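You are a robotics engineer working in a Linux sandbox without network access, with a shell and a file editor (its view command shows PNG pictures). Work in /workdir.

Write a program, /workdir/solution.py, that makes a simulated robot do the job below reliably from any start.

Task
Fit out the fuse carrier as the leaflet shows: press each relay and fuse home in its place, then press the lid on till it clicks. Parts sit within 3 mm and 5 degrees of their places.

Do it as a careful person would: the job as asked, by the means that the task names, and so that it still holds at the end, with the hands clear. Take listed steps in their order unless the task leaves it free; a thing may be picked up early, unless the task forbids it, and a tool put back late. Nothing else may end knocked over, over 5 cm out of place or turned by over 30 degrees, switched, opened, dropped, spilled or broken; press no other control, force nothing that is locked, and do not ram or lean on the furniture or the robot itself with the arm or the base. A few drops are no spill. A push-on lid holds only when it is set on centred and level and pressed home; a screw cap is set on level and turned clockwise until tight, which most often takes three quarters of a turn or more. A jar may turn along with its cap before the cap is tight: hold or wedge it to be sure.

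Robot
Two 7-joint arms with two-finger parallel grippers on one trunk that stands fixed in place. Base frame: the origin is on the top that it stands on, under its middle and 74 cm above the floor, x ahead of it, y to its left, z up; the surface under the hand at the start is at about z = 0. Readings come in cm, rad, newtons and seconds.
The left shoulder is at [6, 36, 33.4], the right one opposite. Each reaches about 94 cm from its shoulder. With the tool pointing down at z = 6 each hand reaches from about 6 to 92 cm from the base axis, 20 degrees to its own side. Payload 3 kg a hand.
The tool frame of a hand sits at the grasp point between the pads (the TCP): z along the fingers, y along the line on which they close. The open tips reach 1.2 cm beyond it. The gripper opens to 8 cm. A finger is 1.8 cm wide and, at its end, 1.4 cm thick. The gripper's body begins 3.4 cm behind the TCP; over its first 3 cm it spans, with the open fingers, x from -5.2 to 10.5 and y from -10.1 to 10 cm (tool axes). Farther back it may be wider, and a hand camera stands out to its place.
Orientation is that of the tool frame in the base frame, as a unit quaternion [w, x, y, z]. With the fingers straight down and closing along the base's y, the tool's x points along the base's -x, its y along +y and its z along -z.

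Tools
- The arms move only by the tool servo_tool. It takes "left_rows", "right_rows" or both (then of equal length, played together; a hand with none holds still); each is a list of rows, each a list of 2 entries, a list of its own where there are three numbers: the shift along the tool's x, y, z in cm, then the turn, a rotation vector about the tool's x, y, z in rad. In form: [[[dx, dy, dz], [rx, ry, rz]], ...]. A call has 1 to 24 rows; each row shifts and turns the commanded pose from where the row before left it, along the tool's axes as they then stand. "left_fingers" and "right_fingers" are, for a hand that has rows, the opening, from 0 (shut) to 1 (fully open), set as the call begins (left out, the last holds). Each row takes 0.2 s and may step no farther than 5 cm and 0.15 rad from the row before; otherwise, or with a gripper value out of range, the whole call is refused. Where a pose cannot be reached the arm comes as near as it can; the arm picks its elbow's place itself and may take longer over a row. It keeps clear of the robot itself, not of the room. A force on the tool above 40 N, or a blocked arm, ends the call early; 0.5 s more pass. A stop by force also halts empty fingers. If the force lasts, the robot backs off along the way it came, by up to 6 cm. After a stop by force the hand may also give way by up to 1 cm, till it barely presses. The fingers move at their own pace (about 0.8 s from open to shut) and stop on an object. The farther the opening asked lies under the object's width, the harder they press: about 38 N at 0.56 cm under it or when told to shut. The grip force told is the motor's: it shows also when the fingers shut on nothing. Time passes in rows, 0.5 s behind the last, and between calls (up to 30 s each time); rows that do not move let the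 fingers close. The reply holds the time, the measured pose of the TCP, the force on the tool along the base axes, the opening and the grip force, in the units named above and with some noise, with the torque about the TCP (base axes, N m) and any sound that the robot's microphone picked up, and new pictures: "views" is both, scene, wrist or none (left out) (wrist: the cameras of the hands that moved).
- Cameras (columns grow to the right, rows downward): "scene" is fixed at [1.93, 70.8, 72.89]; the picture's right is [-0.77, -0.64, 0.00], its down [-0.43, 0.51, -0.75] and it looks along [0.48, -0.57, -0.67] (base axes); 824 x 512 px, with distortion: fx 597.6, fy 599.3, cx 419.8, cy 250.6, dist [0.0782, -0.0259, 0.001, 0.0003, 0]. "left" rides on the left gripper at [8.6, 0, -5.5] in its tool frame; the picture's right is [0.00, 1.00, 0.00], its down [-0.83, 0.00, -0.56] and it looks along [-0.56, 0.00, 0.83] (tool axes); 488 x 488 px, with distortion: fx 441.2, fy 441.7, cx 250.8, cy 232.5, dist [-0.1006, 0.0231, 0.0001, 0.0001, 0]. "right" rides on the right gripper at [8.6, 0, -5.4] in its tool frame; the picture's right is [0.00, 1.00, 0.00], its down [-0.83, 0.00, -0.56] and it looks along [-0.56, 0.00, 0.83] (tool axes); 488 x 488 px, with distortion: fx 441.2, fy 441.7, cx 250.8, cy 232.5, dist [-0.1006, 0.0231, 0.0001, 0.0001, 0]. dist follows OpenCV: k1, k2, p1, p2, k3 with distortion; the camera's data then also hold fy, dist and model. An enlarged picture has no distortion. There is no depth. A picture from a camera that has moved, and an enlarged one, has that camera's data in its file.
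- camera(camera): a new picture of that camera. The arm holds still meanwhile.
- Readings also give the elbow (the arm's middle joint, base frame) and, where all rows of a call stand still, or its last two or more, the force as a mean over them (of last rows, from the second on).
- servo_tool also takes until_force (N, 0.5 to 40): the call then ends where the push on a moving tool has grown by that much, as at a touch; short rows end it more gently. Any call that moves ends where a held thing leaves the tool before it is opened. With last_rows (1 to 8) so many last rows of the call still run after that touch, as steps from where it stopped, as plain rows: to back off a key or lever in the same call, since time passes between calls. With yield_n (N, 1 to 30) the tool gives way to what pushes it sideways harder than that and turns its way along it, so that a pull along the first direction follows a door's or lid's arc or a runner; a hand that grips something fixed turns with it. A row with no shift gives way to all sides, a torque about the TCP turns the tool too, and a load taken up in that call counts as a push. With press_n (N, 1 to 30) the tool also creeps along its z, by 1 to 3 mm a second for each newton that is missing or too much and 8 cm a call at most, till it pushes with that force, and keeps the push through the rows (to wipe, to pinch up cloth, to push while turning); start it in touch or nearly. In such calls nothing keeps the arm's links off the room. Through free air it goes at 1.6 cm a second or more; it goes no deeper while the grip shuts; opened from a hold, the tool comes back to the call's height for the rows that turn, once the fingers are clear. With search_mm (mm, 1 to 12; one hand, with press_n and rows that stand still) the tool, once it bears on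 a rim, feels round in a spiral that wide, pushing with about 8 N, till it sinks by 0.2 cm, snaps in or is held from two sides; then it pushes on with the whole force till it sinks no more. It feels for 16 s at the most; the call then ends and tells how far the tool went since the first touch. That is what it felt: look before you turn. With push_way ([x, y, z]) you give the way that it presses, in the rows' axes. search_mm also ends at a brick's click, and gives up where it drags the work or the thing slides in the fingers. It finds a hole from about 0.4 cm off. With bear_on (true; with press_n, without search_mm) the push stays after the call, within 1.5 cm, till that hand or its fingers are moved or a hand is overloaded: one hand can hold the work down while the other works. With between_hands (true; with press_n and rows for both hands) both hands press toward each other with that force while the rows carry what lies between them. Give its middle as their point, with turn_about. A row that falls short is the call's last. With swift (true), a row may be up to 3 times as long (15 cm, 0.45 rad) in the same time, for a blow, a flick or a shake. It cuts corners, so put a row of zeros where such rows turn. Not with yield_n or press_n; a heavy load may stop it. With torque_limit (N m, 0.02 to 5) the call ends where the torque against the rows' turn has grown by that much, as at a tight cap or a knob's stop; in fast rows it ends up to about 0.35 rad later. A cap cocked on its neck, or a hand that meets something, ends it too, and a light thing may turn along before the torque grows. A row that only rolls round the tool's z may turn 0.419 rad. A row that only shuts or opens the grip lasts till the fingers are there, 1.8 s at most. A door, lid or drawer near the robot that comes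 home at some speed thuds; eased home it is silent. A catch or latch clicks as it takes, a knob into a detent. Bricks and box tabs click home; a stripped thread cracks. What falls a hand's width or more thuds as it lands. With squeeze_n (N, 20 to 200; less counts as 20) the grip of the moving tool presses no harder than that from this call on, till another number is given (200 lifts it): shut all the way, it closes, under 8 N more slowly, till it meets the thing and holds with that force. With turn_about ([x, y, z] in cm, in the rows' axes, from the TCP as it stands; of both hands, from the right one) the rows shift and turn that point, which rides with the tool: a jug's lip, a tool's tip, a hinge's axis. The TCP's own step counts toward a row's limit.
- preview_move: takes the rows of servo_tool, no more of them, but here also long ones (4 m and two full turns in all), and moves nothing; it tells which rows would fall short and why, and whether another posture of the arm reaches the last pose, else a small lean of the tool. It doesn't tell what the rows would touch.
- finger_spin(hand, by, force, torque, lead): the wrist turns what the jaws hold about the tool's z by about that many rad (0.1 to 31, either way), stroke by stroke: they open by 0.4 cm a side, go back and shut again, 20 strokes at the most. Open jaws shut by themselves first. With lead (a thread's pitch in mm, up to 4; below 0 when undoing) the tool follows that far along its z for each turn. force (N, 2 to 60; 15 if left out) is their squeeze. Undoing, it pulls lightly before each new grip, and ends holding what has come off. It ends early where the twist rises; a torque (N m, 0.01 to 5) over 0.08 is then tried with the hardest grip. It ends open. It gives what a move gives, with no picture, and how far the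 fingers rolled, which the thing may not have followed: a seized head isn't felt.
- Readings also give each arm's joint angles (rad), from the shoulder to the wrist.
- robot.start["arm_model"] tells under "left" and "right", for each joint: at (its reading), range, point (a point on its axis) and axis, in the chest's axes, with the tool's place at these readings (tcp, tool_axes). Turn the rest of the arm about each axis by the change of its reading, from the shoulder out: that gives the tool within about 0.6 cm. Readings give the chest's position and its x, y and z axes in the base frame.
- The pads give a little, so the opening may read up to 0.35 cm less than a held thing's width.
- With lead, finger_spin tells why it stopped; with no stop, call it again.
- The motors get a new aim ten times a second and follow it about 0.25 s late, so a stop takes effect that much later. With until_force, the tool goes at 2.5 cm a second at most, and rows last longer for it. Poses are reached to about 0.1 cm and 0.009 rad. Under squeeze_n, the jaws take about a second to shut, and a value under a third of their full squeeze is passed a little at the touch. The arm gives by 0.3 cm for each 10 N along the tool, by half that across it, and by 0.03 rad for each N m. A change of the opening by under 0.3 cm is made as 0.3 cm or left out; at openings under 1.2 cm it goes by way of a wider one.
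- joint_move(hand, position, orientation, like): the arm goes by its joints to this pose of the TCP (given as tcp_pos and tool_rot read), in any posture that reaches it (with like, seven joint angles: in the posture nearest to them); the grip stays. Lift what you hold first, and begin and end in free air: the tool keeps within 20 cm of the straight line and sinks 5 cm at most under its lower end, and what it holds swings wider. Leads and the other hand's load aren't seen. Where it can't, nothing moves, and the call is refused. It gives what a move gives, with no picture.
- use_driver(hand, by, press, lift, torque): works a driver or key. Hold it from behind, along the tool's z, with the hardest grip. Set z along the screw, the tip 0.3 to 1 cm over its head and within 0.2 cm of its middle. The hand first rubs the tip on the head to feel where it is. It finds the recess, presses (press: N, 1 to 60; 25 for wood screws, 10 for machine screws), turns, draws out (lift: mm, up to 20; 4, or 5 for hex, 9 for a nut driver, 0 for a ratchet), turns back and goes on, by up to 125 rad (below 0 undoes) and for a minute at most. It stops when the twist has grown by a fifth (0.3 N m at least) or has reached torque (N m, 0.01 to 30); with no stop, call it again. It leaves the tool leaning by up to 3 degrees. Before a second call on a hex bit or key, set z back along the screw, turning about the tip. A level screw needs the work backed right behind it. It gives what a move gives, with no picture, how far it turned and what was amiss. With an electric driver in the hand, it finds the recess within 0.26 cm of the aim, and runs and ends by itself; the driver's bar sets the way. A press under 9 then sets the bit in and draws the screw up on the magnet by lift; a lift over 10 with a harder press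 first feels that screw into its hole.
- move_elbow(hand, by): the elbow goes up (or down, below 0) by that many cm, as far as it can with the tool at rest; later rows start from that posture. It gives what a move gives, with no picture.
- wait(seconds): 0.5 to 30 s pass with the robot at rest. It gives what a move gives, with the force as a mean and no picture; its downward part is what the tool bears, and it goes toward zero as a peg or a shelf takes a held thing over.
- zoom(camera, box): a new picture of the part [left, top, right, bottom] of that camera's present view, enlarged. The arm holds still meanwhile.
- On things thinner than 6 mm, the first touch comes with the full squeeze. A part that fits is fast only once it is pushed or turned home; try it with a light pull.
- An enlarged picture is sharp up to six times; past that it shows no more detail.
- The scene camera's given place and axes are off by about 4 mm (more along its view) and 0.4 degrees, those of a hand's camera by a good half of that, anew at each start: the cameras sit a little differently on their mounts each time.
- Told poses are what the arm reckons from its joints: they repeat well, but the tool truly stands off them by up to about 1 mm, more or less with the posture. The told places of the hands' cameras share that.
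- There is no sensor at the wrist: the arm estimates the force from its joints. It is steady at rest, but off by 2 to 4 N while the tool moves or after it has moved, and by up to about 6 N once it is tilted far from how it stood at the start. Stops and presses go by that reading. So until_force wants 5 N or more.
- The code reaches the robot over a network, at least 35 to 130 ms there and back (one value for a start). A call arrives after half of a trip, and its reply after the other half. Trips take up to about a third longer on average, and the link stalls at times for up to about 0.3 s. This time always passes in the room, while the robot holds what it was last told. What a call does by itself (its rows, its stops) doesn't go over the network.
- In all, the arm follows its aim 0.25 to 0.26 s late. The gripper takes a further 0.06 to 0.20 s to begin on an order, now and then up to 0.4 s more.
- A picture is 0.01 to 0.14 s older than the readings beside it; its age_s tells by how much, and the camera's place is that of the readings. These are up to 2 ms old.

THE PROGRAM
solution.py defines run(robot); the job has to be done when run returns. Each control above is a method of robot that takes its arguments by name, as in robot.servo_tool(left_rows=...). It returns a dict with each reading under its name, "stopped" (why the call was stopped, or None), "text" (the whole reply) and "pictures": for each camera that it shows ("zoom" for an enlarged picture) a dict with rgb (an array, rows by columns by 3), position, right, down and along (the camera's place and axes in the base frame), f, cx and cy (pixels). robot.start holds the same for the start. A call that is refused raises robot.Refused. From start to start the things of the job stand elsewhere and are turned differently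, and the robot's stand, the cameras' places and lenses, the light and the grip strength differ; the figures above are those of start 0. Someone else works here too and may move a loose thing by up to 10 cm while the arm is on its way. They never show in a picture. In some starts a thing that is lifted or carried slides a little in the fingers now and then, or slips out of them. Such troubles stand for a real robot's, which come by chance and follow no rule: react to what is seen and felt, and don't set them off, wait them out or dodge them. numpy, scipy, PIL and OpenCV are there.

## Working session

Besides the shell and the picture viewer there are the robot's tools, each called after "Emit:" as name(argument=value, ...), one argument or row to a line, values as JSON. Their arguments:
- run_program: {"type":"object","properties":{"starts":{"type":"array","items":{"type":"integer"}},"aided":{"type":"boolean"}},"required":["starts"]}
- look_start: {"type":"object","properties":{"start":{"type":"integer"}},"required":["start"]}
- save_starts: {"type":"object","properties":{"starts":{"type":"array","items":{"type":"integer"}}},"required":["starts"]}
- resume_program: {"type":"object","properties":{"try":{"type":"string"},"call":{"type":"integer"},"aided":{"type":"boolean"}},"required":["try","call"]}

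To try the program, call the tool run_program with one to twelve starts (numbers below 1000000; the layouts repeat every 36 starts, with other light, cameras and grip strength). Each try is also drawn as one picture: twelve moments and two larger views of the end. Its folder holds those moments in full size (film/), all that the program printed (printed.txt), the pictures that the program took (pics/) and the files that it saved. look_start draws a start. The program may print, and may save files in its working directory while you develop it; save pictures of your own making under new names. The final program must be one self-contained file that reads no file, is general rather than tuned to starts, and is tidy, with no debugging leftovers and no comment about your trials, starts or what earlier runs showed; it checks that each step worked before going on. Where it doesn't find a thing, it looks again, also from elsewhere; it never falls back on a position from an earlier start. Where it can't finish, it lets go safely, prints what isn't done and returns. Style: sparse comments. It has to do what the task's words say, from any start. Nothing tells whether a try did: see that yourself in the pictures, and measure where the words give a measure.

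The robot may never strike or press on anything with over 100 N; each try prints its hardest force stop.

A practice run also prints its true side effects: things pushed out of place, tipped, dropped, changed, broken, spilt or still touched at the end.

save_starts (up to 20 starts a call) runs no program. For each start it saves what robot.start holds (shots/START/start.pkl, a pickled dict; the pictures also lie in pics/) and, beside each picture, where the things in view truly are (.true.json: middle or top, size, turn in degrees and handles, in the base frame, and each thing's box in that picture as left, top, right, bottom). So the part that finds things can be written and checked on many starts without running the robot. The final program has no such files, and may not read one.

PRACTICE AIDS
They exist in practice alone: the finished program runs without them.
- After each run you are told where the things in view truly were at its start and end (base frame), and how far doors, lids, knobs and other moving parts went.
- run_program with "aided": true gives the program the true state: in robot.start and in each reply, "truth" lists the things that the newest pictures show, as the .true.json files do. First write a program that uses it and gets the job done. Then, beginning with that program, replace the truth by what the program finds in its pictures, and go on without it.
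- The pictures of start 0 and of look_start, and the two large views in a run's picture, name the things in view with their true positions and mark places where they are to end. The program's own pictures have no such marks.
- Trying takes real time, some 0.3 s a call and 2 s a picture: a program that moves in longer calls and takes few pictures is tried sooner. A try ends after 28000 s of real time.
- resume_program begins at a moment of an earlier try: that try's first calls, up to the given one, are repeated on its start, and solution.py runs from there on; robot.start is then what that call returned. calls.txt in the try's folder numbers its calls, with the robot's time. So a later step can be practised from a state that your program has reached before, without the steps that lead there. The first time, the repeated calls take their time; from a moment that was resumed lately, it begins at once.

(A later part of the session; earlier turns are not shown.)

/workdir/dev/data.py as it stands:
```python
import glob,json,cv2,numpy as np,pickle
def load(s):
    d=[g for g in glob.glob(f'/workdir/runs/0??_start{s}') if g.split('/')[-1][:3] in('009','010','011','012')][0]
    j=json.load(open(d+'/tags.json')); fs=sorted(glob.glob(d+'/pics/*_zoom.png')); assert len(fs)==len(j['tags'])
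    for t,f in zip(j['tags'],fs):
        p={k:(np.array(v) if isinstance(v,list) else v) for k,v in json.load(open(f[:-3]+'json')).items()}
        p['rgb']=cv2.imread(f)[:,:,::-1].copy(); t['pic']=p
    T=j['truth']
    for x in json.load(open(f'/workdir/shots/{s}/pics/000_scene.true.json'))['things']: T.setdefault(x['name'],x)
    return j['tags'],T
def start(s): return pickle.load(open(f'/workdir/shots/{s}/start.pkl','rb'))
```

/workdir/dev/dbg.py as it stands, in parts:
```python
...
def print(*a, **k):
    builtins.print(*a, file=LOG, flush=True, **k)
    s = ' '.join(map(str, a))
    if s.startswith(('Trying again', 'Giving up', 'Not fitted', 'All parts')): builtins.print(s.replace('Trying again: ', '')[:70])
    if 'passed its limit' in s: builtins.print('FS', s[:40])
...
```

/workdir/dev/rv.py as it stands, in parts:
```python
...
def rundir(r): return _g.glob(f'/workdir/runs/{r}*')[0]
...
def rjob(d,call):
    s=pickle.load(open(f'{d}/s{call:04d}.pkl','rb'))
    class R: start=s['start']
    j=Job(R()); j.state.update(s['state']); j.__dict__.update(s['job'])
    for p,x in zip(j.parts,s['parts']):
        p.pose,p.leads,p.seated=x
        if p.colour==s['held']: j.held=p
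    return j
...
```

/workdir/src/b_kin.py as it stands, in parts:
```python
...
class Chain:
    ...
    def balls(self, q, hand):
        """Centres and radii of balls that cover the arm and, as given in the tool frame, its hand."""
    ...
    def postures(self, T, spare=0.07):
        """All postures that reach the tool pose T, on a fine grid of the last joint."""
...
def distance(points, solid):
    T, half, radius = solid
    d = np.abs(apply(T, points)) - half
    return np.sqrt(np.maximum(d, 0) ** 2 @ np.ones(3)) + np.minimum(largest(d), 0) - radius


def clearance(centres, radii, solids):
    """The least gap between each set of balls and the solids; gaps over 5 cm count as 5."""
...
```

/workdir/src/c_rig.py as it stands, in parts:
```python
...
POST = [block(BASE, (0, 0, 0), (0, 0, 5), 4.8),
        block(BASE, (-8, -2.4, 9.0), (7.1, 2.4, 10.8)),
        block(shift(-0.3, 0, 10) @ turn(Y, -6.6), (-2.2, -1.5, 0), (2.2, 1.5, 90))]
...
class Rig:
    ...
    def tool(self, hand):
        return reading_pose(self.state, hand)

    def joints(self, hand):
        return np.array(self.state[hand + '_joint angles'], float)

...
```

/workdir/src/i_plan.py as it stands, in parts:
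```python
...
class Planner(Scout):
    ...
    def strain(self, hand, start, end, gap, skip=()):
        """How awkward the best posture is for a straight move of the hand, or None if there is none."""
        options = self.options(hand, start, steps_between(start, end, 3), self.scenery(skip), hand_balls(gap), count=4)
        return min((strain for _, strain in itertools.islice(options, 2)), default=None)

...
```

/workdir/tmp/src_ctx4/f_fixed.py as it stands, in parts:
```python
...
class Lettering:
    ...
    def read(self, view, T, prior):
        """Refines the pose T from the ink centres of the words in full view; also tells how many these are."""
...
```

```bash
cd /workdir && cat src/e_parts.py src/f_fixed.py dev/dbg.py dev/rv.py tmp/ed.py
```

```text
# ---------------------------------------------------------------- the parts

BENCH_BACK = -6.5


def blade(material, root, across, width, length, tip, taper):
    outline = [(-width, 0), (-width, taper - length), (-tip, -length), (tip, -length), (width, taper - length), (width, 0)]
    return material, [np.array([*root, z]) + across * s / 2 for s, z in outline], 0.04


class Part:
    """A relay or fuse. Its frame lies under its body, z up, and is the socket's frame once it is seated."""

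    def __init__(self, kind, colour, label, seat):
        self.kind, self.colour, self.name = kind, colour, f'{colour} {label} {kind}'
        self.seat = shift(*seat)
        self.pose, self.view, self.leads, self.seated = None, None, [], False
        if kind == 'relay':
            self.half, self.height, self.pins = np.array([1.4, 1.4]), 2.6, 1.1
            boxes = [(colour, (-1.39, -1.39, 0.26), (1.39, 1.39, 2.6), 0.12),
                     ('black', (-1.4, -1.4, 0), (1.4, 1.4, 0.26), 0.05)]
            blades = [blade('brass', root, across, 0.64, 1.11, 0.36, 0.24)
                      for root, across in (((0.84, 0), Y), ((-0.84, 0), X), ((0, 0.84), X), ((0, -0.84), X))]
            self.turns = [turn(Z, a) for a in (0, 90, 180, 270)]
            self.twins = [BASE]
            self.rests = [turn(Y, 90) @ T for T in self.turns] + [BASE, turn(Y, 180)]
        else:
            self.half, self.height, self.pins = np.array([0.45, 1.46]), 2.16, 1.24
            boxes = [(colour, (-0.385, -1.415, 0), (0.385, 1.415, 1.88), 0.14),
                     (colour, (-0.45, -1.46, 1.83), (0.45, 1.46, 2.165), 0.08)]
            blades = [blade('silver', (0, y), Y, 0.82, 1.24, 0.54, 0.26) for y in (-0.83, 0.83)]
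            self.turns = self.twins = [BASE, turn(Z, 180)]
            self.rests = [turn(Y, 90), turn(X, 90), BASE, turn(Y, 180)]
        self.attitudes = np.array([(turn(Z, yaw) @ rest)[:3, :3] for rest in self.rests for yaw in range(0, 360, 15)])
        self.shape = Shape(boxes, blades)
        self.middle = np.array([0, 0, (boxes[0][1][2] + self.height) / 2])
        self.corners = np.array([(x * self.half[0], y * self.half[1], z) for x in (-1, 1) for y in (-1, 1) for z in (0, self.height)]
                                + [point for _, outline, _ in blades for point in outline[2:4]])
        self.grips = seat_grips(self)
        self.skin = np.r_[self.corners, self.shape.edges[0][::3], self.shape.faces[0][::2]]

    def solids(self, T):
        return [block(T, (*-self.half, 0), (*self.half, self.height)),
                block(T, self.corners[8:].min(0) - 0.1, self.corners[8:].max(0) * [1, 1, 0] + 0.1)]

    def blobs(self, view, keen=False):
        """Pixel centres of patches with this part's colour and about its size; if keen, also of any unknown thing of its size."""
        mask = view.likeness(self.colour) > 0.5
        if self.colour == 'grey':
            mask &= np.abs(view.rgb.max(2) / view.brightness() - 1.13) < 0.33
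        found = view.patches(mask, 0.9 if self.colour in ('grey', 'yellow') else 0.35, 1.2)
        if keen and self.kind == 'relay':
            found += [pixel for pixel in view.patches(view.strange(), 1.2, 3.5)
                      if all(np.linalg.norm(pixel - old) > 0.5 * view.scale(view.at_height(pixel, 1.5)) for old in found)]
        return found

    def floors(self, view, pixel, supports):
        """The heights on which a part around that pixel may be lying, the highest first."""
        around = np.array([(x, y, 0) for x in (-0.7, 0.7) for y in (-0.7, 0.7)])
        heights = sorted({0.0, *(top_of(solid) for solid in supports)}, reverse=True)
        return [z for z in heights if z in terrain(view.at_height(pixel, z + self.half[0]) + around, supports)] or [0.0]

    def spots(self, view, supports, keen=False):
        """Points on the bench where this part may be, the likeliest first."""
        found = []
        for pixel in self.blobs(view, keen)[:14]:
            floor = self.floors(view, pixel, supports)[0]
            point = view.at_height(pixel, floor + self.half[0])
            if point[0] > BENCH_BACK and view.shows(point[None])[0]:
                score = self.laid(view, self.attitudes, pixel, floor)[1].max()
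                if keen and score < 0.5:
                    T, rating = self.locate(view, pixel, supports)
                    score, point = rating + 0.2, apply(T, self.middle)
                if score > 0.5 and all(np.linalg.norm(point - old) > 1.5 for _, old in found):
                    found.append((score, point))
        return [point for _, point in sorted(found, key=lambda f: -f[0])]

    def locate(self, view, pixel, supports):
        """The pose of the loose part around that pixel, and how well it explains the picture."""
        fits = []
        for floor in self.floors(view, pixel, supports):
            seeds = distinct(*self.laid(view, self.attitudes, pixel, floor), 6, 35)
            fits += [self.settle([view], T, self.lying(T)) for T in self.rummage(view, seeds, floor, 0.0)]
        best, rating = max(fits, key=lambda fit: fit[1])
        room = self.room(best, supports)
        if room > 1.5:
            return best, rating
        leaning = [self.settle([view], T, self.leaning(T, supports)) for T in self.rummage(view, [best] + seeds, floor, 0.27)]
        bar = rating + np.interp(room, (-0.3, 0.1), (-0.1, 0.15))
        leaning = [fit for fit in leaning if fit[1] > bar and abs(self.room(fit[0], supports)) < 0.5]
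        return max(leaning, key=lambda fit: fit[1], default=(best, rating))

    def laid(self, view, R, pixels, floor):
        """Poses with those rotations that lie on the floor behind those pixels, and their scores."""
        poses = np.tile(BASE, (len(R), 1, 1))
        poses[:, :3, :3], pixels = R, np.broadcast_to(pixels, (len(R), 2))
        poses[:, :3, 3] = view.at_height(pixels, floor - (R[:, 2] @ (self.corners - self.middle).T).min(1)) - R @ self.middle
        return poses, self.shape.score(view, poses)[0]

    def rummage(self, view, seeds, floor, tilt):
        """The best few poses that a random search finds from the seeds."""
        rng, found = np.random.default_rng(0), []
        for T in seeds:
            for sigma in (1.0, 0.7, 0.4):
                jitter = rng.normal(0, sigma, (50, 5)) * (np.arange(50) > 0)[:, None]
                R = Rotation.from_rotvec(jitter[:, :3] * [tilt, tilt, 0.15]).as_matrix() @ T[:3, :3]
                pixels = view.project(apply(T, self.middle)) + jitter[:, 3:] * 0.28 * view.scale(T[:3, 3])
                poses, scores = self.laid(view, R, pixels, floor)
                T = poses[scores.argmax()]
            found.append((T, scores.max()))
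        return distinct(*map(np.array, zip(*found)), 3, 10)

    def room(self, T, solids):
        points = apply(T, self.skin)
        return min((distance(points, solid).min() for solid in solids), default=9.0)

    def levelled(self, T):
        """The pose T turned onto the nearest face and set on the bench."""
        up = T[:3, np.abs(T[2, :3]).argmax()]
        T = pose(apply(T, self.middle), cv2.Rodrigues(np.cross(up * np.sign(up[2]), Z))[0] @ T[:3, :3]) @ pose(-self.middle)
        return shift(z=-apply(T, self.corners)[:, 2].min()) @ T

    def lying(self, T):
        """A prior for a part that lies flat at the height of T."""
        up, floor = T[2, :3], apply(T, self.corners)[:, 2].min()
        return lambda P: np.r_[(P[2, :3] - up) / 0.02, (apply(P, self.corners)[:, 2].min() - floor) / 0.1]

    def leaning(self, T, supports):
        """A prior for a part that is turned about as T is and touches the bench and a support."""
        about_there, floor = near(T, 3.0, 14), apply(T, self.corners)[:, 2].min()
        close = [solid for solid in supports if self.room(T, [solid]) < 2]
        return lambda P: np.r_[about_there(P), (apply(P, self.corners)[:, 2].min() - floor) / 0.15, self.room(P, close) / 0.3]

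    def squared(self, grasp):
        """The pose in the tool frame that the part takes between the pads when it is gripped about so."""
        across = grasp[:3, np.abs(grasp[1, :2]).argmax()]
        grasp = pose(grasp[:3, 3], cv2.Rodrigues(np.cross(across * np.sign(across[1]), Y))[0] @ grasp[:3, :3])
        return shift(y=-apply(grasp, self.middle)[1]) @ grasp

    def in_hand(self, view, tool, grasp, doubt=0.06):
        """The pose in the tool frame of the part that was last held so and may have slid, and its rating."""
        steps = np.array(list(itertools.product(np.linspace(-0.9, 0.9, 7), np.linspace(-0.9, 0.9, 7), np.linspace(-32, 32, 9))))
        guesses = np.array([shift(x, 0, z) @ turn(Y, angle) @ grasp for x, z, angle in steps])
        scores = self.shape.score(view, tool @ guesses)[0] - np.abs(steps) @ [0.3, 0.3, 0.01]
        held, fits = near(tool, (0.4, doubt, 0.4), (1.2, 7, 1.2)), []
        for guess, bonus in ((grasp, 0.08), (guesses[scores.argmax()], 0.0)):
            T, rating = self.settle([view], tool @ guess, lambda P: held(P @ inv(guess)), (0.3, 0.25, 0.18, 0.12, 0.08, 0.06), 0)
            fits.append((inv(tool) @ T, rating + bonus))
        return max(fits, key=lambda fit: fit[1])

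    def in_socket(self, view, seat):
        """The pose of the part if it is in that socket, home or not, and its rating."""
        fits = [self.settle([view], T, near(T, (0.15, 0.15, 0.12), 3), pins=0) for T in (seat, shift(z=0.5) @ seat)]
        return max(fits, key=lambda fit: fit[1])

    def stripe(self, view, poses):
        """For each way round that a relay could be, how much its white stripe speaks for it."""
        line = np.linspace((-1.05, -0.9, self.height), (-1.05, 0.9, self.height), 9)
        points = np.array([apply(T, line) for T in poses])
        if self.kind != 'relay' or unit(view.eye - points[0, 0]) @ poses[0, :3, 2] < 0.3 or view.shows(points).mean(1).min() < 0.5:
            return 0.0
        white = np.median(view.sample(view.rgb.min(2), view.project(points)), axis=1)
        return 12 * np.clip(white / np.median(white) - 1.06, 0, 0.2)

    def settle(self, views, T, prior, reaches=(0.5, 0.35, 0.25, 0.18, 0.12, 0.08), pins=1):
        """Refines the pose T and rates it from 0 to about 1; a relay's stripe and pins vote on which way round it is."""
        T, _ = self.shape.fit(views, T, prior, reaches[:2])
        poses = np.array([T @ way for way in self.turns])
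        votes = sum(pins * self.shape.score(view, poses)[0] + self.stripe(view, poses) for view in views)
        way = self.turns[votes.argmax()] if self.kind == 'relay' and votes.max() > votes[0] + 0.5 * (1 - pins) else BASE
        T, support = self.shape.fit(views, T @ way, lambda P: prior(P @ inv(way)), reaches[2:])
        score, area = np.mean([self.shape.score(view, T[None]) for view in views], 0)[:, 0]
        return T, score / (area + 4 * self.half[0] + 3) + 0.8 * support


def top_of(solid):
    T, half, radius = solid
    return round(inv(T)[2, 3] + half[2] + radius, 1)


def terrain(points, supports):
    """The height of the bench or of the level support at each point."""
    heights = np.zeros(len(points))
    for solid in supports:
        over = distance(points * [1, 1, 0] + Z * inv(solid[0])[2, 3], solid) <= 0
        heights[over] = np.maximum(heights[over], top_of(solid))
    return heights


def distinct(poses, scores, count, degrees):
    """The best few poses whose z axes differ by more than that angle."""
    chosen, scores = [], scores.copy()
    while len(chosen) < count and np.isfinite(scores).any():
        chosen.append(poses[scores.argmax()])
        scores[poses[:, :3, 2] @ chosen[-1][:3, 2] > np.cos(np.radians(degrees))] = -np.inf
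    return chosen


def make_parts():
    relays = [('yellow', 'FUEL', 0.0), ('green', 'FAN', 4.6), ('grey', 'HORN', -4.6)]
    fuses = [('blue', '60 A', 0.0), ('red', '50 A', 4.6), ('orange', '40 A', -4.6)]
    return ([Part('relay', colour, label, (2.4, y)) for colour, label, y in relays]
            + [Part('fuse', colour, label, (-2.8, y)) for colour, label, y in fuses])


# ---------------------------------------------------------------- carrier, lid and leaflet

class Lettering:
    """White words on a dark top: (ink centre x, ink centre y, box centre y, length, ink area) each."""

    def __init__(self, words, letter, half):
        self.words, self.letter, self.half = np.array(words), letter, half

    @staticmethod
    def rectified(view, T, half, pitch, blur=0.0):
        a, b = (np.arange(-round(h / pitch), round(h / pitch) + 1) * pitch for h in half)
        points = apply(T, np.stack(np.meshgrid(a, b, [0], indexing='ij'), -1)[:, :, 0])
        key = 'ink', round(blur * view.scale(T[:3, 3]), 1)
        if key not in view.maps:
            view.maps[key] = cv2.GaussianBlur(view.rgb.min(2), (0, 0), max(key[1], 0.1))
        return view.sample(view.maps[key], view.project(points)), points, a, b

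    def template(self, pitch):
        a, b = (np.arange(-round(h / pitch), round(h / pitch) + 1) * pitch for h in self.half)
        return sum(np.outer(ramp(np.abs(a - x) - self.letter / 2, pitch, -pitch), ramp(np.abs(b - y) - length / 2, pitch, -pitch))
                   for x, _, y, length, _ in self.words).astype(np.float32)

    def match(self, view, T, reach, pitch, yaws):
        """The best correlation of the words within reach of T, and the pose that gives it."""
        best, template = (-1.0, T), self.template(pitch)
        for yaw in yaws:
            turned = T @ turn(Z, yaw)
            image, points, _, _ = self.rectified(view, turned, np.add(self.half, reach), pitch, 0.5 * pitch)
            valid = cv2.resize(view.shows(points[1::3, 1::3] + 0.1 * Z).astype(np.float32), image.shape[::-1]) > 0.5
            if valid.sum() < 50:
                continue
            image = np.where(valid, image, np.percentile(image[valid], 25)) + 6 * (np.indices(valid.shape).sum(0) % 2)
            fit = cv2.matchTemplate(image.astype(np.float32), template, cv2.TM_CCOEFF_NORMED)
            offset = (np.array(np.unravel_index(fit.argmax(), fit.shape)) - np.array(fit.shape) // 2) * pitch
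            if fit.max() > best[0]:
                best = fit.max(), turned @ shift(*offset)
        return best

    def search(self, views, z):
        """The pose of a level top at height z that shows in one of the views, or None."""
        found = [(*self.match(view, pose(view.at_height(view.size / 2, z)), 26, 0.25, range(0, 360, 6)), view) for view in views]
        for fit, T, view in sorted(found, key=lambda f: -f[0])[:3]:
            T = self.match(view, T, 0.6, 0.1, np.arange(-4, 4.1))[1]
            T, count = self.read(view, T, near(T, (1, 1, 0.05), (0.1, 0.1, 5)))
            if fit > 0.45 and count >= 5:
                return T
        return None

    def read(self, view, T, prior):
        """Refines the pose T from the ink centres of the words in full view; also tells how many these are."""
        count = 0
        for _ in range(4):
            model, seen = [], []
            for x, y, middle, length, area in self.words:
                half = self.letter / 2 + 0.3, length / 2 + 0.16
                image, points, a, b = self.rectified(view, T @ shift(x, middle), half, 0.03)
                if not view.shows(points[::4, ::8] + 0.1 * Z).all():
                    continue
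                dark, bright = np.percentile(image, (15, 95))
                ink = ramp(image, dark + 0.15 * (bright - dark), bright)
                if bright > 1.35 * dark and 0.6 < ink.sum() * 0.03 ** 2 / area < 1.7 and ink[[0, -1]].mean() < 0.12:
                    model.append((x, y, 0))
                    seen.append(view.project(apply(T, (x + ink.sum(1) @ a / ink.sum(), middle + ink.sum(0) @ b / ink.sum(), 0))))
            count = len(model)
            if not count:
                break
            sigma = 0.012 * view.scale(T[:3, 3]) + 0.05
            fit = least_squares(lambda d: np.r_[(view.project(apply(nudged(T, d), model)) - seen).ravel() / sigma, prior(nudged(T, d))],
                                np.zeros(6), loss='soft_l1', f_scale=2.0, x_scale=[1, 1, 1, 0.1, 0.1, 0.1])
            T = nudged(T, fit.x)
        return T, count


CARRIER_TOP = 4.4
CARRIER_WORDS = Lettering([(-4.07, -4.53, -4.56, 1.55, 0.47), (-4.07, 0.10, 0.04, 1.55, 0.5), (-4.07, 4.695, 4.64, 1.55, 0.5),
                           (0.335, -4.605, -4.57, 2.02, 0.7), (0.335, 0.07, 0.02, 1.98, 0.63), (0.335, 4.607, 4.63, 1.5, 0.53)],
                          0.56, (5.0, 7.3))
LID_TOP, LID_HANDLE, LID_SKIRT = 4.4, 1.8, 1.3
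LID_WORDS = Lettering([(s * 3.23, s * y, s * middle, length, area) for s in (1, -1) for y, middle, length, area in
                       ((-3.05, -3.07, 3.0, 1.25), (-0.3, -0.33, 1.96, 0.82), (2.68, 2.75, 3.58, 1.39))], 0.68, (5.0, 7.3))
LEAFLET_LEAN = turn(Y, 29.5)


def carrier_solids(T):
    """The carrier, whose frame is the middle of its top, with its plate and bolts."""
    return ([block(T, (-5.15, -7.53, -4.4), (5.15, 7.53, 0)), block(T, (-5.6, -7.85, -4.4), (5.6, 7.85, -1.3)),
             block(T, (-6.75, -10.4, -5), (6.75, 10.4, -3.8))]
            + [block(T @ shift(x, y), (-0.3, -0.3, -5), (0.3, 0.3, -3.5), 0.25) for x in (-5.72, 5.72) for y in (-9.38, 9.38)])


def rack_solids(T):
    """The two racks, which are fixed to the bench on either side of the carrier."""
    return [block(T @ shift(-3.8, 23.5), (-2.6, -9.55, -5), (2.6, 9.55, -2.7)),
            block(T @ shift(-6.7, -23.5), (-1.8, -8.95, -5), (1.8, 8.95, -2.6))]


def lid_solids(T):
    """The lid, whose frame is the middle of its top, and its handle."""
    return [block(T, (-5.5, -7.9, -LID_TOP), (5.5, 7.9, 0)), block(T, (-0.6, -2.9, 0), (0.6, 2.9, LID_HANDLE))]


def leaflet_solids(T):
    """The leaflet, whose frame is the middle of its front edge: front sheet, foot and back."""
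    return [block(T @ LEAFLET_LEAN, (0.1, -21, 0), (2.5, 21, 30.5), 0.3), block(T, (0, -21, 0), (19.3, 21, 0.1), 0.2),
            block(T, (14, -21, 0), (19.3, 21, 26.5))]


def find_leaflet(views):
    """The pose of the leaflet, from the paper inside and the bench outside the edges of its front sheet, or None."""
    def rate(guesses, inset):
        along, up = np.linspace(-19, 19, 20), np.linspace(2, 16, 8)
        rim = [np.r_[np.c_[0 * along, along, 0 * along + d], np.c_[0 * up, 0 * up + 21 - d, up], np.c_[0 * up, 0 * up + d - 21, up]]
               for d in (inset, -inset)]
        points = apply(LEAFLET_LEAN, np.concatenate(rim)) @ about('z', guesses[:, 2]).swapaxes(1, 2) + guesses[:, None] * [1, 1, 0]
        total = 0
        for view in views:
            pixels = view.project(points)
            paper = view.sample(view.likeness('paper') - 0.7 * view.likeness('wood'), pixels).reshape(len(guesses), 2, -1)
            total += ((paper[:, 0] - paper[:, 1]) * view.inside(pixels).reshape(paper.shape).all(1)).sum(1)
        return total

    best = np.array([45.0, 0, 0])
    for span, steps, inset in (((21, 40, 0.75), (22, 21, 21), 1.6), ((2, 6, 0.08), (9, 17, 9), 0.7), ((0.6, 1.2, 0.03), (9, 9, 9), 0.3)):
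        guesses = best + np.array(list(itertools.product(*(np.linspace(-s, s, n) for s, n in zip(span, steps)))))
        scores = rate(guesses, inset)
        best = guesses[scores > scores.max() - 0.3].mean(0) if inset < 1 else guesses[scores.argmax()]
    return flat(*best[:2], np.degrees(best[2])) if scores.max() > 20 else None


import pickle, os, time
np.set_printoptions(precision=2, suppress=True, linewidth=170)
import builtins
LOG = open('log.txt', 'w')
def print(*a, **k):
    builtins.print(*a, file=LOG, flush=True, **k)
    s = ' '.join(map(str, a))
    if s.startswith(('Trying again', 'Giving up', 'Not fitted', 'All parts')): builtins.print(s.replace('Trying again: ', '')[:70])
    if 'passed its limit' in s: builtins.print('FS', s[:40])
PICS = []
TRUTH = {}
CALLS = [0]
def trace(rig, name, a, o):
    CALLS[0] += 1
    for t in o.get('truth') or []: TRUTH[t['name']] = t
    if name == 'preview_move' and 'fall short' in o['text'] and ('no clear' in o['text'] or sum(len(v) for v in a.values()) > 1): print('   PV', o['text'][:300])
    if name in ('zoom', 'camera', 'preview_move', 'wait'): return
    hs = [h for h in HANDS if h + '_rows' in a or a.get('hand') == h] or HANDS
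    kw = {k.split('_')[0] if 'fing' not in k else 'f': (round(float(v), 2)) for k, v in a.items() if not k.endswith('_rows') and k not in ('hand', 'position', 'orientation', 'like', 'push_way')}
    snd = [l for l in o['text'].split('\n') if l.strip() and not l.startswith(('left_', 'right_', 'time_s', 'stops so far', 'chest', 'left joints', 'right joints', 'stopped'))]
    for h in hs:
        print(f"  [{o['time_s']:.0f}] {name[:2]} {h[0]} {kw or ''}", o[h + '_tcp_pos'], 'F', o[h + '_force'], 'g', o[h + '_finger_gap'], (o['stopped'] or '')[:90], '|'.join(snd)[:300])
def seen(rig, hand, picture, view):
    view.n = len(PICS); PICS.append(None)
    view.meta = dict(hand=hand, tool=rig.tool(hand), gap=rig.gap(hand), mount=rig.mount[hand], gains=np.mean(rig.tints[hand] or [1.0], 0), screens=view.screens, pic={k: v for k, v in picture.items() if k != 'rgb'})
    cv2.imwrite(f'v{view.n:03d}.png', picture['rgb'][:, :, ::-1]); pickle.dump(view.meta, open(f'v{view.n:03d}.pkl', 'wb'))
def report(tag, job, part, view, T, rating):
    im = np.clip(view.rgb, 0, 255).astype(np.uint8)[:, :, ::-1].copy()
    p, a, _, _, cr = part.shape.outline(view, T)
    for u, v, c in zip(view.project(apply(T, p - .06 * a)), view.project(apply(T, p + .06 * a)), cr):
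        cv2.line(im, tuple((u * 16).astype(int)), tuple((v * 16).astype(int)), (255, 255, 0) if c else (255, 0, 255), 1, cv2.LINE_AA, 4)
    cv2.putText(im, f'{view.n} {tag} {rating:.2f}', (5, 34), 0, 1.2, (0, 0, 255), 3)
    cv2.imwrite(f'r{view.n:03d}_{tag}.jpg', im)
    pickle.dump(dict(tag=tag, colour=part.colour, T=T, rating=rating, grasp=job.grasp, pose=part.pose, truth=[t for n, t in TRUTH.items() if n.startswith(part.colour)]), open(f'r{view.n:03d}_{tag}.pkl', 'wb'))
    c = apply(T, [0, 0, (part.height - part.pins) / 2]); tr = [t for n, t in TRUTH.items() if n.startswith(part.colour)]
    s = f"   #{view.n} {tag} {part.colour} r{rating:.2f} {c} tilt {np.degrees(np.arccos(T[2, 2])):.0f}"
    if tr: s += f" | err {c - tr[0]['centre']} tilt {tr[0]['tilt']}"
    if job.holder and tag == 'held':
        D = inv(job.grasp) @ inv(job.tool(job.holder)) @ T; s += f" | slid {D[:3, 3]} {np.degrees(rotvec(D))}"
    print(s)
def _wrap(cls, name):
    f = getattr(cls, name)
    def g(self, *a, **k):
        t = time.process_time()
        if not name.startswith('plan'): print(f'== {name}', *[x.name for x in a if hasattr(x, 'name')])
        r = f(self, *a, **k)
        if name == 'plan_pick': print(f'   plan_pick {time.process_time() - t:.1f}s', r and (r.hand, round(r.cost, 1), r.goal[:3, 3], round(np.degrees(np.arccos(-r.goal[2, 2]))), round(r.opening, 1)))
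        elif name.startswith('plan'): print(f'   {name} {time.process_time() - t:.1f}s', (r.hand, round(r.cost, 1), r.move, r.goal[:3, 2]) if name == 'plan_drag' and r else '')
        return r
    setattr(cls, name, g)
for _n in 'survey find press_home put_lid_back pick_up drag put_down hand_over insert take_lid press_lid plan_pick plan_drag plan_meeting plan_put_down'.split(): _wrap(Job, _n)

KEEP = 'things carrier lid holder grasp width mount tints camera load exits clutter failures lid_home closed sights'.split()
def snapshot(job):
    st = {k: v for k, v in job.robot.start.items() if k not in ('pictures', 'text', 'truth')}
    st['pictures'] = {h: {k: (v if k != 'rgb' else np.zeros((len(v), 1))) for k, v in job.lens[h].items()} for h in HANDS}
    d = dict(start=st, state={k: v for k, v in job.state.items() if k not in ('pictures', 'text', 'truth')}, job={k: getattr(job, k) for k in KEEP},
             parts=[(p.pose, p.leads, p.seated) for p in job.parts], held=job.held and job.held.colour, calls=CALLS[0], pics=len(PICS))
    pickle.dump(d, open(f's{CALLS[0]:04d}.pkl', 'wb')); print(f'-- call {CALLS[0]}')
class Proxy:
    def __init__(s, r, start): s.r = r; s.start = start
    def __getattr__(s, k): return getattr(s.r, k)
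def restore(robot, d):
    j = Job(Proxy(robot, d['start'])); j.state.update(d['state']); j.__dict__.update(d['job'])
    for p, x in zip(j.parts, d['parts']):
        p.pose, p.leads, p.seated = x
        if p.colour == d['held']: j.held = p
    CALLS[0] = d['calls']; PICS[:] = [None] * d['pics']
    return j

PATIENCE = 2000
_call = Rig.call
def _capped(self, name, **a):
    if self.state['time_s'] > 2600: raise SystemError('dev cap')
    return _call(self, name, **a)
Rig.call = _capped
_fit = Job.fit
def _fit2(self, part):
    self._t0 = self.state['time_s']; return _fit(self, part)
Job.fit = _fit2
_snap = snapshot
def snapshot(job):
    _snap(job); job._n = getattr(job, '_n', [])[-12:] + [job.state['time_s']]
    if len(job._n) > 12 and job._n[-1] - job._n[0] < 60: raise DeadEnd('dev: spinning')
exec(open('/workdir/dev/vis.py').read())
def rundir(r): return _g.glob(f'/workdir/runs/{r}*')[0]
def rview(d,n):
    m=pickle.load(open(f'{d}/v{n:03d}.pkl','rb')); pic=dict(m['pic']); pic['rgb']=cv2.imread(f'{d}/v{n:03d}.png')[:,:,::-1].copy()
    v=View(pic,m['mount'],m['gains']); v.screens=m['screens']; v.meta=m; return v
def rjob(d,call):
    s=pickle.load(open(f'{d}/s{call:04d}.pkl','rb'))
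    class R: start=s['start']
    j=Job(R()); j.state.update(s['state']); j.__dict__.update(s['job'])
    for p,x in zip(j.parts,s['parts']):
        p.pose,p.leads,p.seated=x
        if p.colour==s['held']: j.held=p
    return j
def report(*a): pass
def sub(f,a,b,n=1):
    s=open(f).read(); assert s.count(a)>=1,(f,a); open(f,'w').write(s.replace(a,b) if n==0 else s.replace(a,b,n))
def between(f,a,b,new):
    s=open(f).read(); i=s.index(a); j=s.index(b,i) if b else len(s); open(f,'w').write(s[:i]+new+s[j:])
A,B,C,D,P,F,G,S,I,J=['/workdir/src/'+n+'.py' for n in 'a_math b_kin c_rig d_vision e_parts f_fixed g_grips h_scout i_plan j_job'.split()]
```

```bash
cd /workdir && ls runs | tail -14 && cat runs/028_start7/log.txt | cut -c1-260 | head -30; grep -n "leant" runs/028_*/log.txt | cut -c1-330
```

```text
026_start5
027_start5
028_start10
028_start14
028_start2
028_start27
028_start30
028_start34
028_start4
028_start5
028_start6
028_start7
028_start8
028_start9
== survey
  [1] se l {'f': 0.8} [48.43, -2.83, 39.97] F [0.9, 0.3, -0.8] g 6.4  
  [2] se r {'f': 0.8} [41.44, -52.59, 40.0] F [-1.2, -0.6, 0.3] g 6.4  
  [6] jo r  [32.76, -69.75, 34.31] F [-3.5, -0.4, 1.2] g 6.4  
  [10] jo l  [42.05, 6.08, 39.14] F [1.0, -2.1, 0.6] g 6.4  
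  [11] se l {'f': 0.0} [42.04, 6.08, 39.13] F [0.9, -1.9, 0.5] g 0.0  
  [14] jo l  [24.01, 20.05, 39.08] F [1.3, -1.2, -0.3] g 0.0  
  [16] jo l  [38.97, 39.03, 39.14] F [0.6, -2.0, -0.6] g 0.0  
  [20] jo l  [32.78, 69.69, 34.29] F [0.5, -0.1, -0.7] g 0.0  
  [23] jo r  [49.46, -32.71, 41.65] F [-1.8, 0.0, 1.9] g 6.4 stopped (right hand): the force on the tool passed its limit at 87 N (the readings are fro the right wrist leant on something, up to 155 N|hardest press of base, trunk or arm so far: 68 N
Giving up: the right arm could not travel: the right arm did not arrive (stopped (right hand): the force on the tool passed its limit at 87 N (the readings are from after the stop); the commanded pose is now the measured one)
  [25] jo r  [32.84, -69.66, 34.32] F [-3.4, -0.6, -0.6] g 6.4  the right wrist leant on something, up to 13 N|hardest press of base, trunk or arm so far: 68 N
Not fitted: yellow FUEL relay, green FAN relay, grey HORN relay, blue 60 A fuse, red 50 A fuse, orange 40 A fuse, lid
runs/028_start30/log.txt:178:  [269] se r {'press': 9.9} [11.51, 14.66, 4.27] F [-2.9, 2.9, 5.7] g 0.0  the right forearm leant on something, up to 21 N
runs/028_start30/log.txt:179:  [270] se r  [11.2, 14.54, 10.76] F [-2.0, 0.4, 0.8] g 0.0  the right forearm leant on something, up to 20 N
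runs/028_start34/log.txt:28:  [55] se r {'until': 10.0} [8.43, 22.1, 2.06] F [-0.4, 0.4, 0.2] g 4.37  the right forearm leant on something, up to 9 N|head pan, tilt: [-0.487, 1.161]
runs/028_start7/log.txt:10:  [23] jo r  [49.46, -32.71, 41.65] F [-1.8, 0.0, 1.9] g 6.4 stopped (right hand): the force on the tool passed its limit at 87 N (the readings are fro the right wrist leant on something, up to 155 N|hardest press of base, trunk or arm so far: 68 N
runs/028_start7/log.txt:12:  [25] jo r  [32.84, -69.66, 34.32] F [-3.4, -0.6, -0.6] g 6.4  the right wrist leant on something, up to 13 N|hardest press of base, trunk or arm so far: 68 N
```

```bash
cd /workdir && for s in 2 4 5 6 8 9 10 14 27 30 34; do echo "== $s"; grep -h "Trying again\|Giving up" runs/028_start$s/log.txt | cut -c14-100 | sort | uniq -c; tail -3 runs/028_start$s/log.txt | cut -c1-60 | grep '\[' | tail -1; done
```

```text
== 2
      2  the grey HORN relay is not where it was
      1  the left arm could not travel: no clear way
      1  the right hand did not close squarely on the grey HORN relay
  [836] jo l  [32.88, 69.71, 34.36] F [1.9, -0.5, -2.6] g 3.
== 4
      4  the grey HORN relay is not where it was
      1  the left hand did not close squarely on the grey HORN relay
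      1  the lid has slipped out
      1  the right hand did not close squarely on the grey HORN relay
  [823] jo l  [32.77, 69.78, 34.33] F [-1.4, 0.7, -0.3] g 2.
== 5
      1  the left arm could not travel: the left arm did not arrive (stopped (left hand): the h
      1  the red 50 A fuse has slipped out
      1  the yellow FUEL relay is not where it was
  [742] jo r  [32.75, -69.76, 34.28] F [0.7, -0.3, 1.8] g 3.
== 6
      1  the grey HORN relay is not where it was
  [650] jo l  [32.73, 69.79, 34.3] F [-3.0, -0.3, 1.8] g 2.9
== 8
      1  the yellow FUEL relay is not where it was
  [609] jo l  [32.75, 69.68, 34.25] F [0.5, -1.1, -0.3] g 2.
== 9
      1  the lid has slipped out
      1  the right arm could not travel: the right arm did not arrive (stopped (right hand): th
  [755] jo r  [32.92, -69.67, 34.29] F [-1.0, -2.0, 2.1] g 2
== 10
  [617] jo r  [32.79, -69.79, 34.3] F [-1.2, -1.8, 0.5] g 3.
== 14
      1  the grey HORN relay is not where it was
      1  the yellow FUEL relay is not where it was
  [732] jo l  [32.79, 69.72, 34.24] F [-0.2, -1.2, -0.4] g 2
== 27
      4  the blue 60 A fuse did not find its socket
      2  the blue 60 A fuse has slipped out
      1  the left arm could not travel: no clear way
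      2  the left arm could not travel: the left arm did not arrive (stopped (left hand): the h
      1  the right arm has no posture for that place
      1  the yellow FUEL relay did not find its socket
  [1178] jo r  [32.77, -69.75, 34.28] F [-0.5, -1.9, 0.7] g 
== 30
  [747] jo l  [32.72, 69.73, 34.29] F [0.1, -0.8, -1.3] g 2.
== 34
     12  the grey HORN relay is not where it was
      1  the left arm has no posture for that place
      1  the right arm could not travel: the right arm did not arrive (stopped (right hand): th
      1  the right hand did not close squarely on the grey HORN relay
      1  the right hand did not close squarely on the handle of the lid
      1  the right hand fell short by 7.0 cm (stopped in row 2 (right hand): the arm was blocke
  [1352] jo r  [32.78, -69.79, 34.24] F [-0.1, -1.0, -2.9] g
```

```bash
cd /workdir && grep -c "head pan" runs/028_*/log.txt; sed -n 14,34p runs/028_start34/log.txt | cut -c1-200; sed -n 165,182p runs/028_start30/log.txt | cut -c1-200; ls runs/028_start34 | grep -v '^[vrs][0-9]' ; sed -n 28,40p runs/028_start34/calls.txt | cut -c1-250
```

```text
runs/028_start10/log.txt:0
runs/028_start14/log.txt:0
runs/028_start2/log.txt:0
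runs/028_start27/log.txt:0
runs/028_start30/log.txt:0
runs/028_start34/log.txt:501
runs/028_start4/log.txt:0
runs/028_start5/log.txt:0
runs/028_start6/log.txt:0
runs/028_start7/log.txt:0
runs/028_start8/log.txt:0
runs/028_start9/log.txt:0
  [30] jo r  [39.1, -39.16, 39.25] F [1.5, -0.8, -1.2] g 0.0  head pan, tilt: [-0.487, 1.161]
-- call 29
== find yellow FUEL relay
  [39] jo r  [11.85, 16.59, 32.25] F [0.3, 0.7, -0.9] g 0.0  head pan, tilt: [-0.487, 1.161]
   #9 examine yellow r0.75 [ 8.97 22.95  1.38] tilt 90 | err [ 0.17  0.05 -0.02] tilt 90
== pick_up yellow FUEL relay
   plan_pick 1.3s ('right', np.float64(6.2), array([ 8.71, 22.08,  2.63]), 23, np.float64(4.4))
  [44] se r {'f': 0.55} [11.85, 16.59, 32.24] F [0.0, 0.6, -0.9] g 4.37  head pan, tilt: [-0.487, 1.161]
  [47] jo r  [15.05, 15.48, 20.19] F [-0.5, 0.1, -0.9] g 4.37  head pan, tilt: [-0.487, 1.161]
  [48] jo r  [8.68, 22.1, 9.67] F [0.0, -0.5, -1.2] g 4.37  head pan, tilt: [-0.487, 1.161]
   #10 again yellow r0.80 [ 8.95 22.98  1.33] tilt 90 | err [ 0.15  0.08 -0.07] tilt 90
   #10 again2 yellow r0.80 [ 8.95 22.96  1.35] tilt 90 | err [ 0.15  0.06 -0.05] tilt 90
   plan_pick 0.7s ('right', np.float64(5.8), array([ 8.55, 22.09,  2.11]), 22, np.float64(4.4))
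  [51] se r {'f': 0.55} [8.21, 19.34, 9.08] F [-0.1, 0.0, -1.1] g 4.37  head pan, tilt: [-0.487, 1.161]
  [55] se r {'until': 10.0} [8.43, 22.1, 2.06] F [-0.4, 0.4, 0.2] g 4.37  the right forearm leant on something, up to 9 N|head pan, tilt: [-0.487, 1.161]
  [56] se r {'f': 0.0} [8.43, 22.1, 2.08] F [-0.1, 0.5, 1.1] g 2.81  head pan, tilt: [-0.487, 1.161]
  [57] se r  [8.38, 21.82, 2.55] F [-0.4, -0.6, -1.5] g 2.81 stopped in row 2 (right hand): the arm was blocked (arm near the robot's body); the comman head pan, tilt: [-0.487, 1.161]
Trying again: the right hand fell short by 7.0 cm (stopped in row 2 (right hand): the arm was blocked (arm near the robot's body); the commanded pose is now the measured one)
-- call 44
   #11 held yellow r0.55 [ 8.66 22.8   1.42] tilt 76 | err [ 0.06  0.1  -0.38] tilt 89 | slid [-0.03  0.55 -0.04] [14.31 -0.18  0.2 ]
== put_down yellow FUEL relay
== pick_up grey HORN relay
   plan_pick 1.1s None
   plan_drag 0.9s ('right', np.float64(2.9), array([-0. , -8.5,  0. ]), array([-0.14,  0.38, -0.91]))
  [254] se r {'f': 0.0} [15.0, 16.55, 32.24] F [-0.4, -0.5, 3.3] g 0.0  
  [256] jo r  [39.24, 6.16, 16.75] F [-1.2, 0.6, 0.6] g 0.0  
  [258] jo r  [11.17, 22.82, 11.29] F [-1.4, 1.3, 0.2] g 0.0  
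   #39 again grey r0.85 [10.7  22.36  1.3 ] tilt 90 | err [-0.    0.06 -0.1 ] tilt 90
   #39 again2 grey r0.84 [10.7  22.35  1.32] tilt 90 | err [ 0.    0.05 -0.08] tilt 90
   plan_drag 0.5s ('right', np.float64(2.4), array([-0. , -8.5,  0. ]), array([-0.14,  0.38, -0.91]))
  [259] se r {'f': 0.0} [11.24, 22.88, 11.1] F [-1.6, 1.0, 1.3] g 0.0  
== drag grey HORN relay
  [262] se r {'until': 10.0} [11.16, 22.94, 4.7] F [-3.5, 0.7, 3.9] g 0.0  
  [264] se r {'press': 9.9} [11.23, 22.98, 4.28] F [-3.0, -1.2, 10.3] g 0.0  
  [269] se r {'press': 9.9} [11.51, 14.66, 4.27] F [-2.9, 2.9, 5.7] g 0.0  the right forearm leant on something, up to 21 N
  [270] se r  [11.2, 14.54, 10.76] F [-2.0, 0.4, 0.8] g 0.0  the right forearm leant on something, up to 20 N
  [270] se r  [11.58, 14.68, 11.19] F [-2.3, 0.2, 1.5] g 0.0  
-- call 212
== find grey HORN relay
calls.txt
film
film.png
log.txt
pics
printed.txt
solution.py
28 30.1 s joint_move
29 30.1 s zoom
30 36.4 s preview_move
31 39.4 s joint_move
32 39.4 s zoom
33 41.0 s zoom
34 43.8 s servo_tool
35 43.8 s preview_move
36 43.9 s preview_move
37 46.7 s joint_move
38 48.3 s joint_move
39 48.3 s zoom
40 51.2 s servo_tool
```

```bash
cd /workdir && grep -n "fell short\|did not arrive" runs/028_start34/log.txt | cut -c1-200; n=$(grep -n "fell short" runs/028_start34/log.txt | head -1 | cut -d: -f1); sed -n $((n-22)),$((n+14))p runs/028_start34/log.txt | cut -c1-260
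```

```text
31:Trying again: the right hand fell short by 7.0 cm (stopped in row 2 (right hand): the arm was blocked (arm near the robot's body); the commanded pose is now the measured one)
37:Trying again: the right arm could not travel: the right arm did not arrive (stopped (right hand): the force on the tool passed its limit at 76 N (the readings are from after the stop); the commande
  [18] jo l  [32.81, 69.77, 34.27] F [-0.2, -1.4, 1.7] g 0.0  head pan, tilt: [-0.487, 1.161]
  [20] jo r  [36.55, -44.26, 45.34] F [-0.8, -0.5, -2.3] g 6.38  head pan, tilt: [-0.487, 1.161]
  [25] jo r  [42.08, -6.15, 39.31] F [0.7, 0.3, -1.1] g 6.38  head pan, tilt: [-0.487, 1.161]
  [26] se r {'f': 0.0} [42.08, -6.16, 39.31] F [1.1, 0.4, -1.4] g 0.0  head pan, tilt: [-0.487, 1.161]
  [28] jo r  [24.07, -20.14, 39.25] F [0.5, 0.4, -2.1] g 0.0  head pan, tilt: [-0.487, 1.161]
  [30] jo r  [39.1, -39.16, 39.25] F [1.5, -0.8, -1.2] g 0.0  head pan, tilt: [-0.487, 1.161]
-- call 29
== find yellow FUEL relay
  [39] jo r  [11.85, 16.59, 32.25] F [0.3, 0.7, -0.9] g 0.0  head pan, tilt: [-0.487, 1.161]
   #9 examine yellow r0.75 [ 8.97 22.95  1.38] tilt 90 | err [ 0.17  0.05 -0.02] tilt 90
== pick_up yellow FUEL relay
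   plan_pick 1.3s ('right', np.float64(6.2), array([ 8.71, 22.08,  2.63]), 23, np.float64(4.4))
  [44] se r {'f': 0.55} [11.85, 16.59, 32.24] F [0.0, 0.6, -0.9] g 4.37  head pan, tilt: [-0.487, 1.161]
  [47] jo r  [15.05, 15.48, 20.19] F [-0.5, 0.1, -0.9] g 4.37  head pan, tilt: [-0.487, 1.161]
  [48] jo r  [8.68, 22.1, 9.67] F [0.0, -0.5, -1.2] g 4.37  head pan, tilt: [-0.487, 1.161]
   #10 again yellow r0.80 [ 8.95 22.98  1.33] tilt 90 | err [ 0.15  0.08 -0.07] tilt 90
   #10 again2 yellow r0.80 [ 8.95 22.96  1.35] tilt 90 | err [ 0.15  0.06 -0.05] tilt 90
   plan_pick 0.7s ('right', np.float64(5.8), array([ 8.55, 22.09,  2.11]), 22, np.float64(4.4))
  [51] se r {'f': 0.55} [8.21, 19.34, 9.08] F [-0.1, 0.0, -1.1] g 4.37  head pan, tilt: [-0.487, 1.161]
  [55] se r {'until': 10.0} [8.43, 22.1, 2.06] F [-0.4, 0.4, 0.2] g 4.37  the right forearm leant on something, up to 9 N|head pan, tilt: [-0.487, 1.161]
  [56] se r {'f': 0.0} [8.43, 22.1, 2.08] F [-0.1, 0.5, 1.1] g 2.81  head pan, tilt: [-0.487, 1.161]
  [57] se r  [8.38, 21.82, 2.55] F [-0.4, -0.6, -1.5] g 2.81 stopped in row 2 (right hand): the arm was blocked (arm near the robot's body); the comman head pan, tilt: [-0.487, 1.161]
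Trying again: the right hand fell short by 7.0 cm (stopped in row 2 (right hand): the arm was blocked (arm near the robot's body); the commanded pose is now the measured one)
-- call 44
   #11 held yellow r0.55 [ 8.66 22.8   1.42] tilt 76 | err [ 0.06  0.1  -0.38] tilt 89 | slid [-0.03  0.55 -0.04] [14.31 -0.18  0.2 ]
== put_down yellow FUEL relay
   plan_put_down 1.1s 
  [61] jo r  [15.63, 22.48, 2.82] F [-3.1, -1.3, 0.8] g 2.81 stopped (right hand): the force on the tool passed its limit at 76 N (the readings are fro head pan, tilt: [-0.487, 1.161]
Trying again: the right arm could not travel: the right arm did not arrive (stopped (right hand): the force on the tool passed its limit at 76 N (the readings are from after the stop); the commanded pose is now the measured one)
-- call 49
   #12 held yellow r0.78 [16.01 23.76  1.79] tilt 82 | err [ 0.21  0.36 -0.41] tilt 92 | slid [ 0.01 -0.04 -0.26] [-2.32 -0.    0.44]
== put_down yellow FUEL relay
   plan_put_down 0.7s 
  [64] jo r  [25.58, 22.92, 15.09] F [-0.1, 1.1, -0.7] g 2.81  head pan, tilt: [-0.487, 1.161]
  [65] jo r  [35.55, 23.37, 9.37] F [-0.2, 1.0, 0.8] g 2.81  head pan, tilt: [-0.487, 1.161]
  [69] se r {'until': 7.0} [35.65, 23.3, 2.32] F [0.0, -0.2, 0.3] g 2.81  head pan, tilt: [-0.487, 1.161]
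  [70] se r {'f': 0.54} [35.65, 23.3, 2.32] F [0.1, -0.4, 0.7] g 4.29  head pan, tilt: [-0.487, 1.161]
```

```bash
cd /workdir && cat dev/vis.py | head -20; cat dev/off.py; cat > tmp/k1.py <<'X'
exec(open('/workdir/dev/rv.py').read())
np.set_printoptions(precision=2,suppress=True,linewidth=170)
for r,c in (('028_start30',212),('028_start34',44)):
    j=rjob(rundir(r),c); q=j.joints('right'); ch=j.chain['right']
    ce,ra=ch.balls(q,np.zeros((0,4)))
    print(r,q,'tcp',j.tool('right')[:3,3],'elbow',j.state['right_elbow'])
    d=distance(ce[0],POST[2])-ra; print(d); print(ce[0][d.argmin()], j.state['chest position'], j.state['chest axes'])
    T=j.tool('right')
    P=ch.postures(T); cl=clearance(*ch.balls(P,np.zeros((0,4))),POST); st=ch.strain(P)
    o=np.argsort(np.abs(P-q).max(1))[:60:4]
    o=o[np.argsort(P[o,6])]
    for i in o: print(P[i],round(cl[i],1),round(st[i],2))
X
python tmp/k1.py
```

```text
import sys,time; sys.path[:0]=['/workdir/dev','/workdir/tmp']
from data import *; from mo import mont
import glob as _g
for _f in [_g.glob(f'/workdir/src/{c}_*.py')[0] for c in 'abdefgchij']: exec(compile(open(_f).read(),_f,'exec'))
np.set_printoptions(precision=2,suppress=True,linewidth=170)
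def draw(view,shape,T,im=None,col=(255,0,255),txt=None):
    if im is None: im=np.clip(view.rgb,0,255).astype(np.uint8)[:,:,::-1].copy()
    p,a,_,_,cr=shape.outline(view,T)
    for u,v,c in zip(view.project(apply(T,p-.06*a)),view.project(apply(T,p+.06*a)),cr):
        cv2.line(im,tuple((u*16).astype(int)),tuple((v*16).astype(int)),(255,255,0) if c else col,1,cv2.LINE_AA,4)
    if txt: cv2.putText(im,txt,(5,30),0,1,(0,0,255),2)
    return im
def gains_of(tags,h):
    return np.mean([white_balance(t['pic']['rgb']) for t in tags if t['tag']=='full' and t['cam']==h],0)
PARTS={p.colour:p for p in make_parts()}
exec(open('/workdir/dev/vis.py').read())
FX=pickle.load(open('/workdir/tmp/fixed.pkl','rb')); FITS=pickle.load(open('/workdir/tmp/fits.pkl','rb'))
class Fake:
    def __init__(s,n): s.start=start(n)
def world(s):
    j=Job(Fake(s)); r=FX[s]; j.note_carrier(flat(*r['C'][:2,3],0,4.4)); j.note_lid(r['L']); j.things['leaflet']=leaflet_solids(r['F']); j.clutter=5
    for p in j.parts:
        c=[f for f in FITS if f[0]==s and f[1]==p.colour and f[2] is not None]
        if c: j.note(p,max(c,key=lambda f:f[3]-.02*abs(f[5])-.3*f[4])[2])
    return j
028_start30 [ 0.69  0.36  0.7   2.58 -0.   -0.07 -0.59] tcp [11.58 14.68 11.19] elbow [15.8, -21.1, 60.8]
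[26.17 16.85 24.77 14.87 12.31  6.69 17.02  2.19 16.3  -0.94 12.91  5.46  7.38]
[ 4.84  0.3  28.77] [0.0, 0.0, 33.39] [[1.0, 0.0, 0.0], [0.0, 1.0, 0.0], [0.0, 0.0, 1.0]]
[ 0.83  0.33  0.69  2.53  0.69 -0.05 -1.16] -0.5 0.27
[ 0.81  0.34  0.7   2.54  0.64 -0.05 -1.12] -0.8 0.26
[ 0.8   0.34  0.71  2.55  0.59 -0.06 -1.08] -1.1 0.26
[ 0.78  0.34  0.72  2.55  0.54 -0.06 -1.04] -1.4 0.26
[ 0.77  0.34  0.72  2.56  0.49 -0.06 -1.  ] -1.6 0.25
[ 0.76  0.35  0.72  2.56  0.45 -0.07 -0.96] -1.7 0.25
[ 0.75  0.35  0.72  2.56  0.4  -0.07 -0.92] -1.9 0.25
[ 0.74  0.35  0.72  2.57  0.35 -0.07 -0.88] -1.9 0.24
[ 0.73  0.35  0.72  2.57  0.3  -0.07 -0.84] -1.9 0.24
[ 0.72  0.35  0.72  2.57  0.25 -0.07 -0.8 ] -1.9 0.24
[ 0.71  0.35  0.72  2.58  0.2  -0.07 -0.76] -1.8 0.24
[ 0.71  0.35  0.71  2.58  0.15 -0.07 -0.72] -1.6 0.23
[ 0.7   0.36  0.71  2.58  0.1  -0.08 -0.68] -1.4 0.23
[ 0.7   0.36  0.71  2.58  0.05 -0.08 -0.64] -1.2 0.23
[ 0.69  0.36  0.7   2.58  0.   -0.08 -0.6 ] -1.0 0.23
028_start34 [ 1.61  0.64 -0.16  2.25 -0.51 -0.13  0.75] tcp [ 8.38 21.82  2.55] elbow [6.29, -10.6, 54.0]
[15.42  2.72 10.23  3.12  3.14  0.14 10.6  -1.63 13.17 -1.87 12.98  5.03  6.38]
[ 4.43  3.9  17.57] [0.0, 0.01, 33.4] [[1.0, 0.0, 0.0], [0.0, 1.0, 0.0], [0.0, 0.0, 1.0]]
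[ 1.64  0.63 -0.07  2.28  0.14 -0.14  0.18] -3.0 0.21
[ 1.64  0.63 -0.08  2.28  0.09 -0.14  0.22] -3.1 0.21
[ 1.64  0.63 -0.09  2.28  0.05 -0.14  0.26] -3.1 0.21
[ 1.63  0.63 -0.09  2.28  0.   -0.14  0.3 ] -3.0 0.21
[ 1.63  0.63 -0.1   2.28 -0.04 -0.14  0.34] -2.8 0.21
[ 1.63  0.63 -0.11  2.28 -0.09 -0.14  0.38] -2.7 0.21
[ 1.61  0.64 -0.16  2.25 -0.52 -0.13  0.76] -1.8 0.25
[ 1.61  0.64 -0.16  2.24 -0.56 -0.13  0.8 ] -1.5 0.25
[ 1.6   0.64 -0.17  2.24 -0.61 -0.13  0.84] -1.1 0.26
[ 1.6   0.64 -0.17  2.23 -0.66 -0.12  0.88] -0.7 0.26
[ 1.59  0.64 -0.17  2.22 -0.7  -0.12  0.92] -0.3 0.27
[ 1.58  0.64 -0.17  2.22 -0.75 -0.12  0.96] 0.1 0.28
[ 1.58  0.64 -0.16  2.21 -0.79 -0.12  1.  ] 0.5 0.29
[ 1.57  0.64 -0.16  2.2  -0.84 -0.11  1.04] 0.9 0.3
[ 1.56  0.64 -0.16  2.19 -0.88 -0.11  1.08] 1.0 0.31
```

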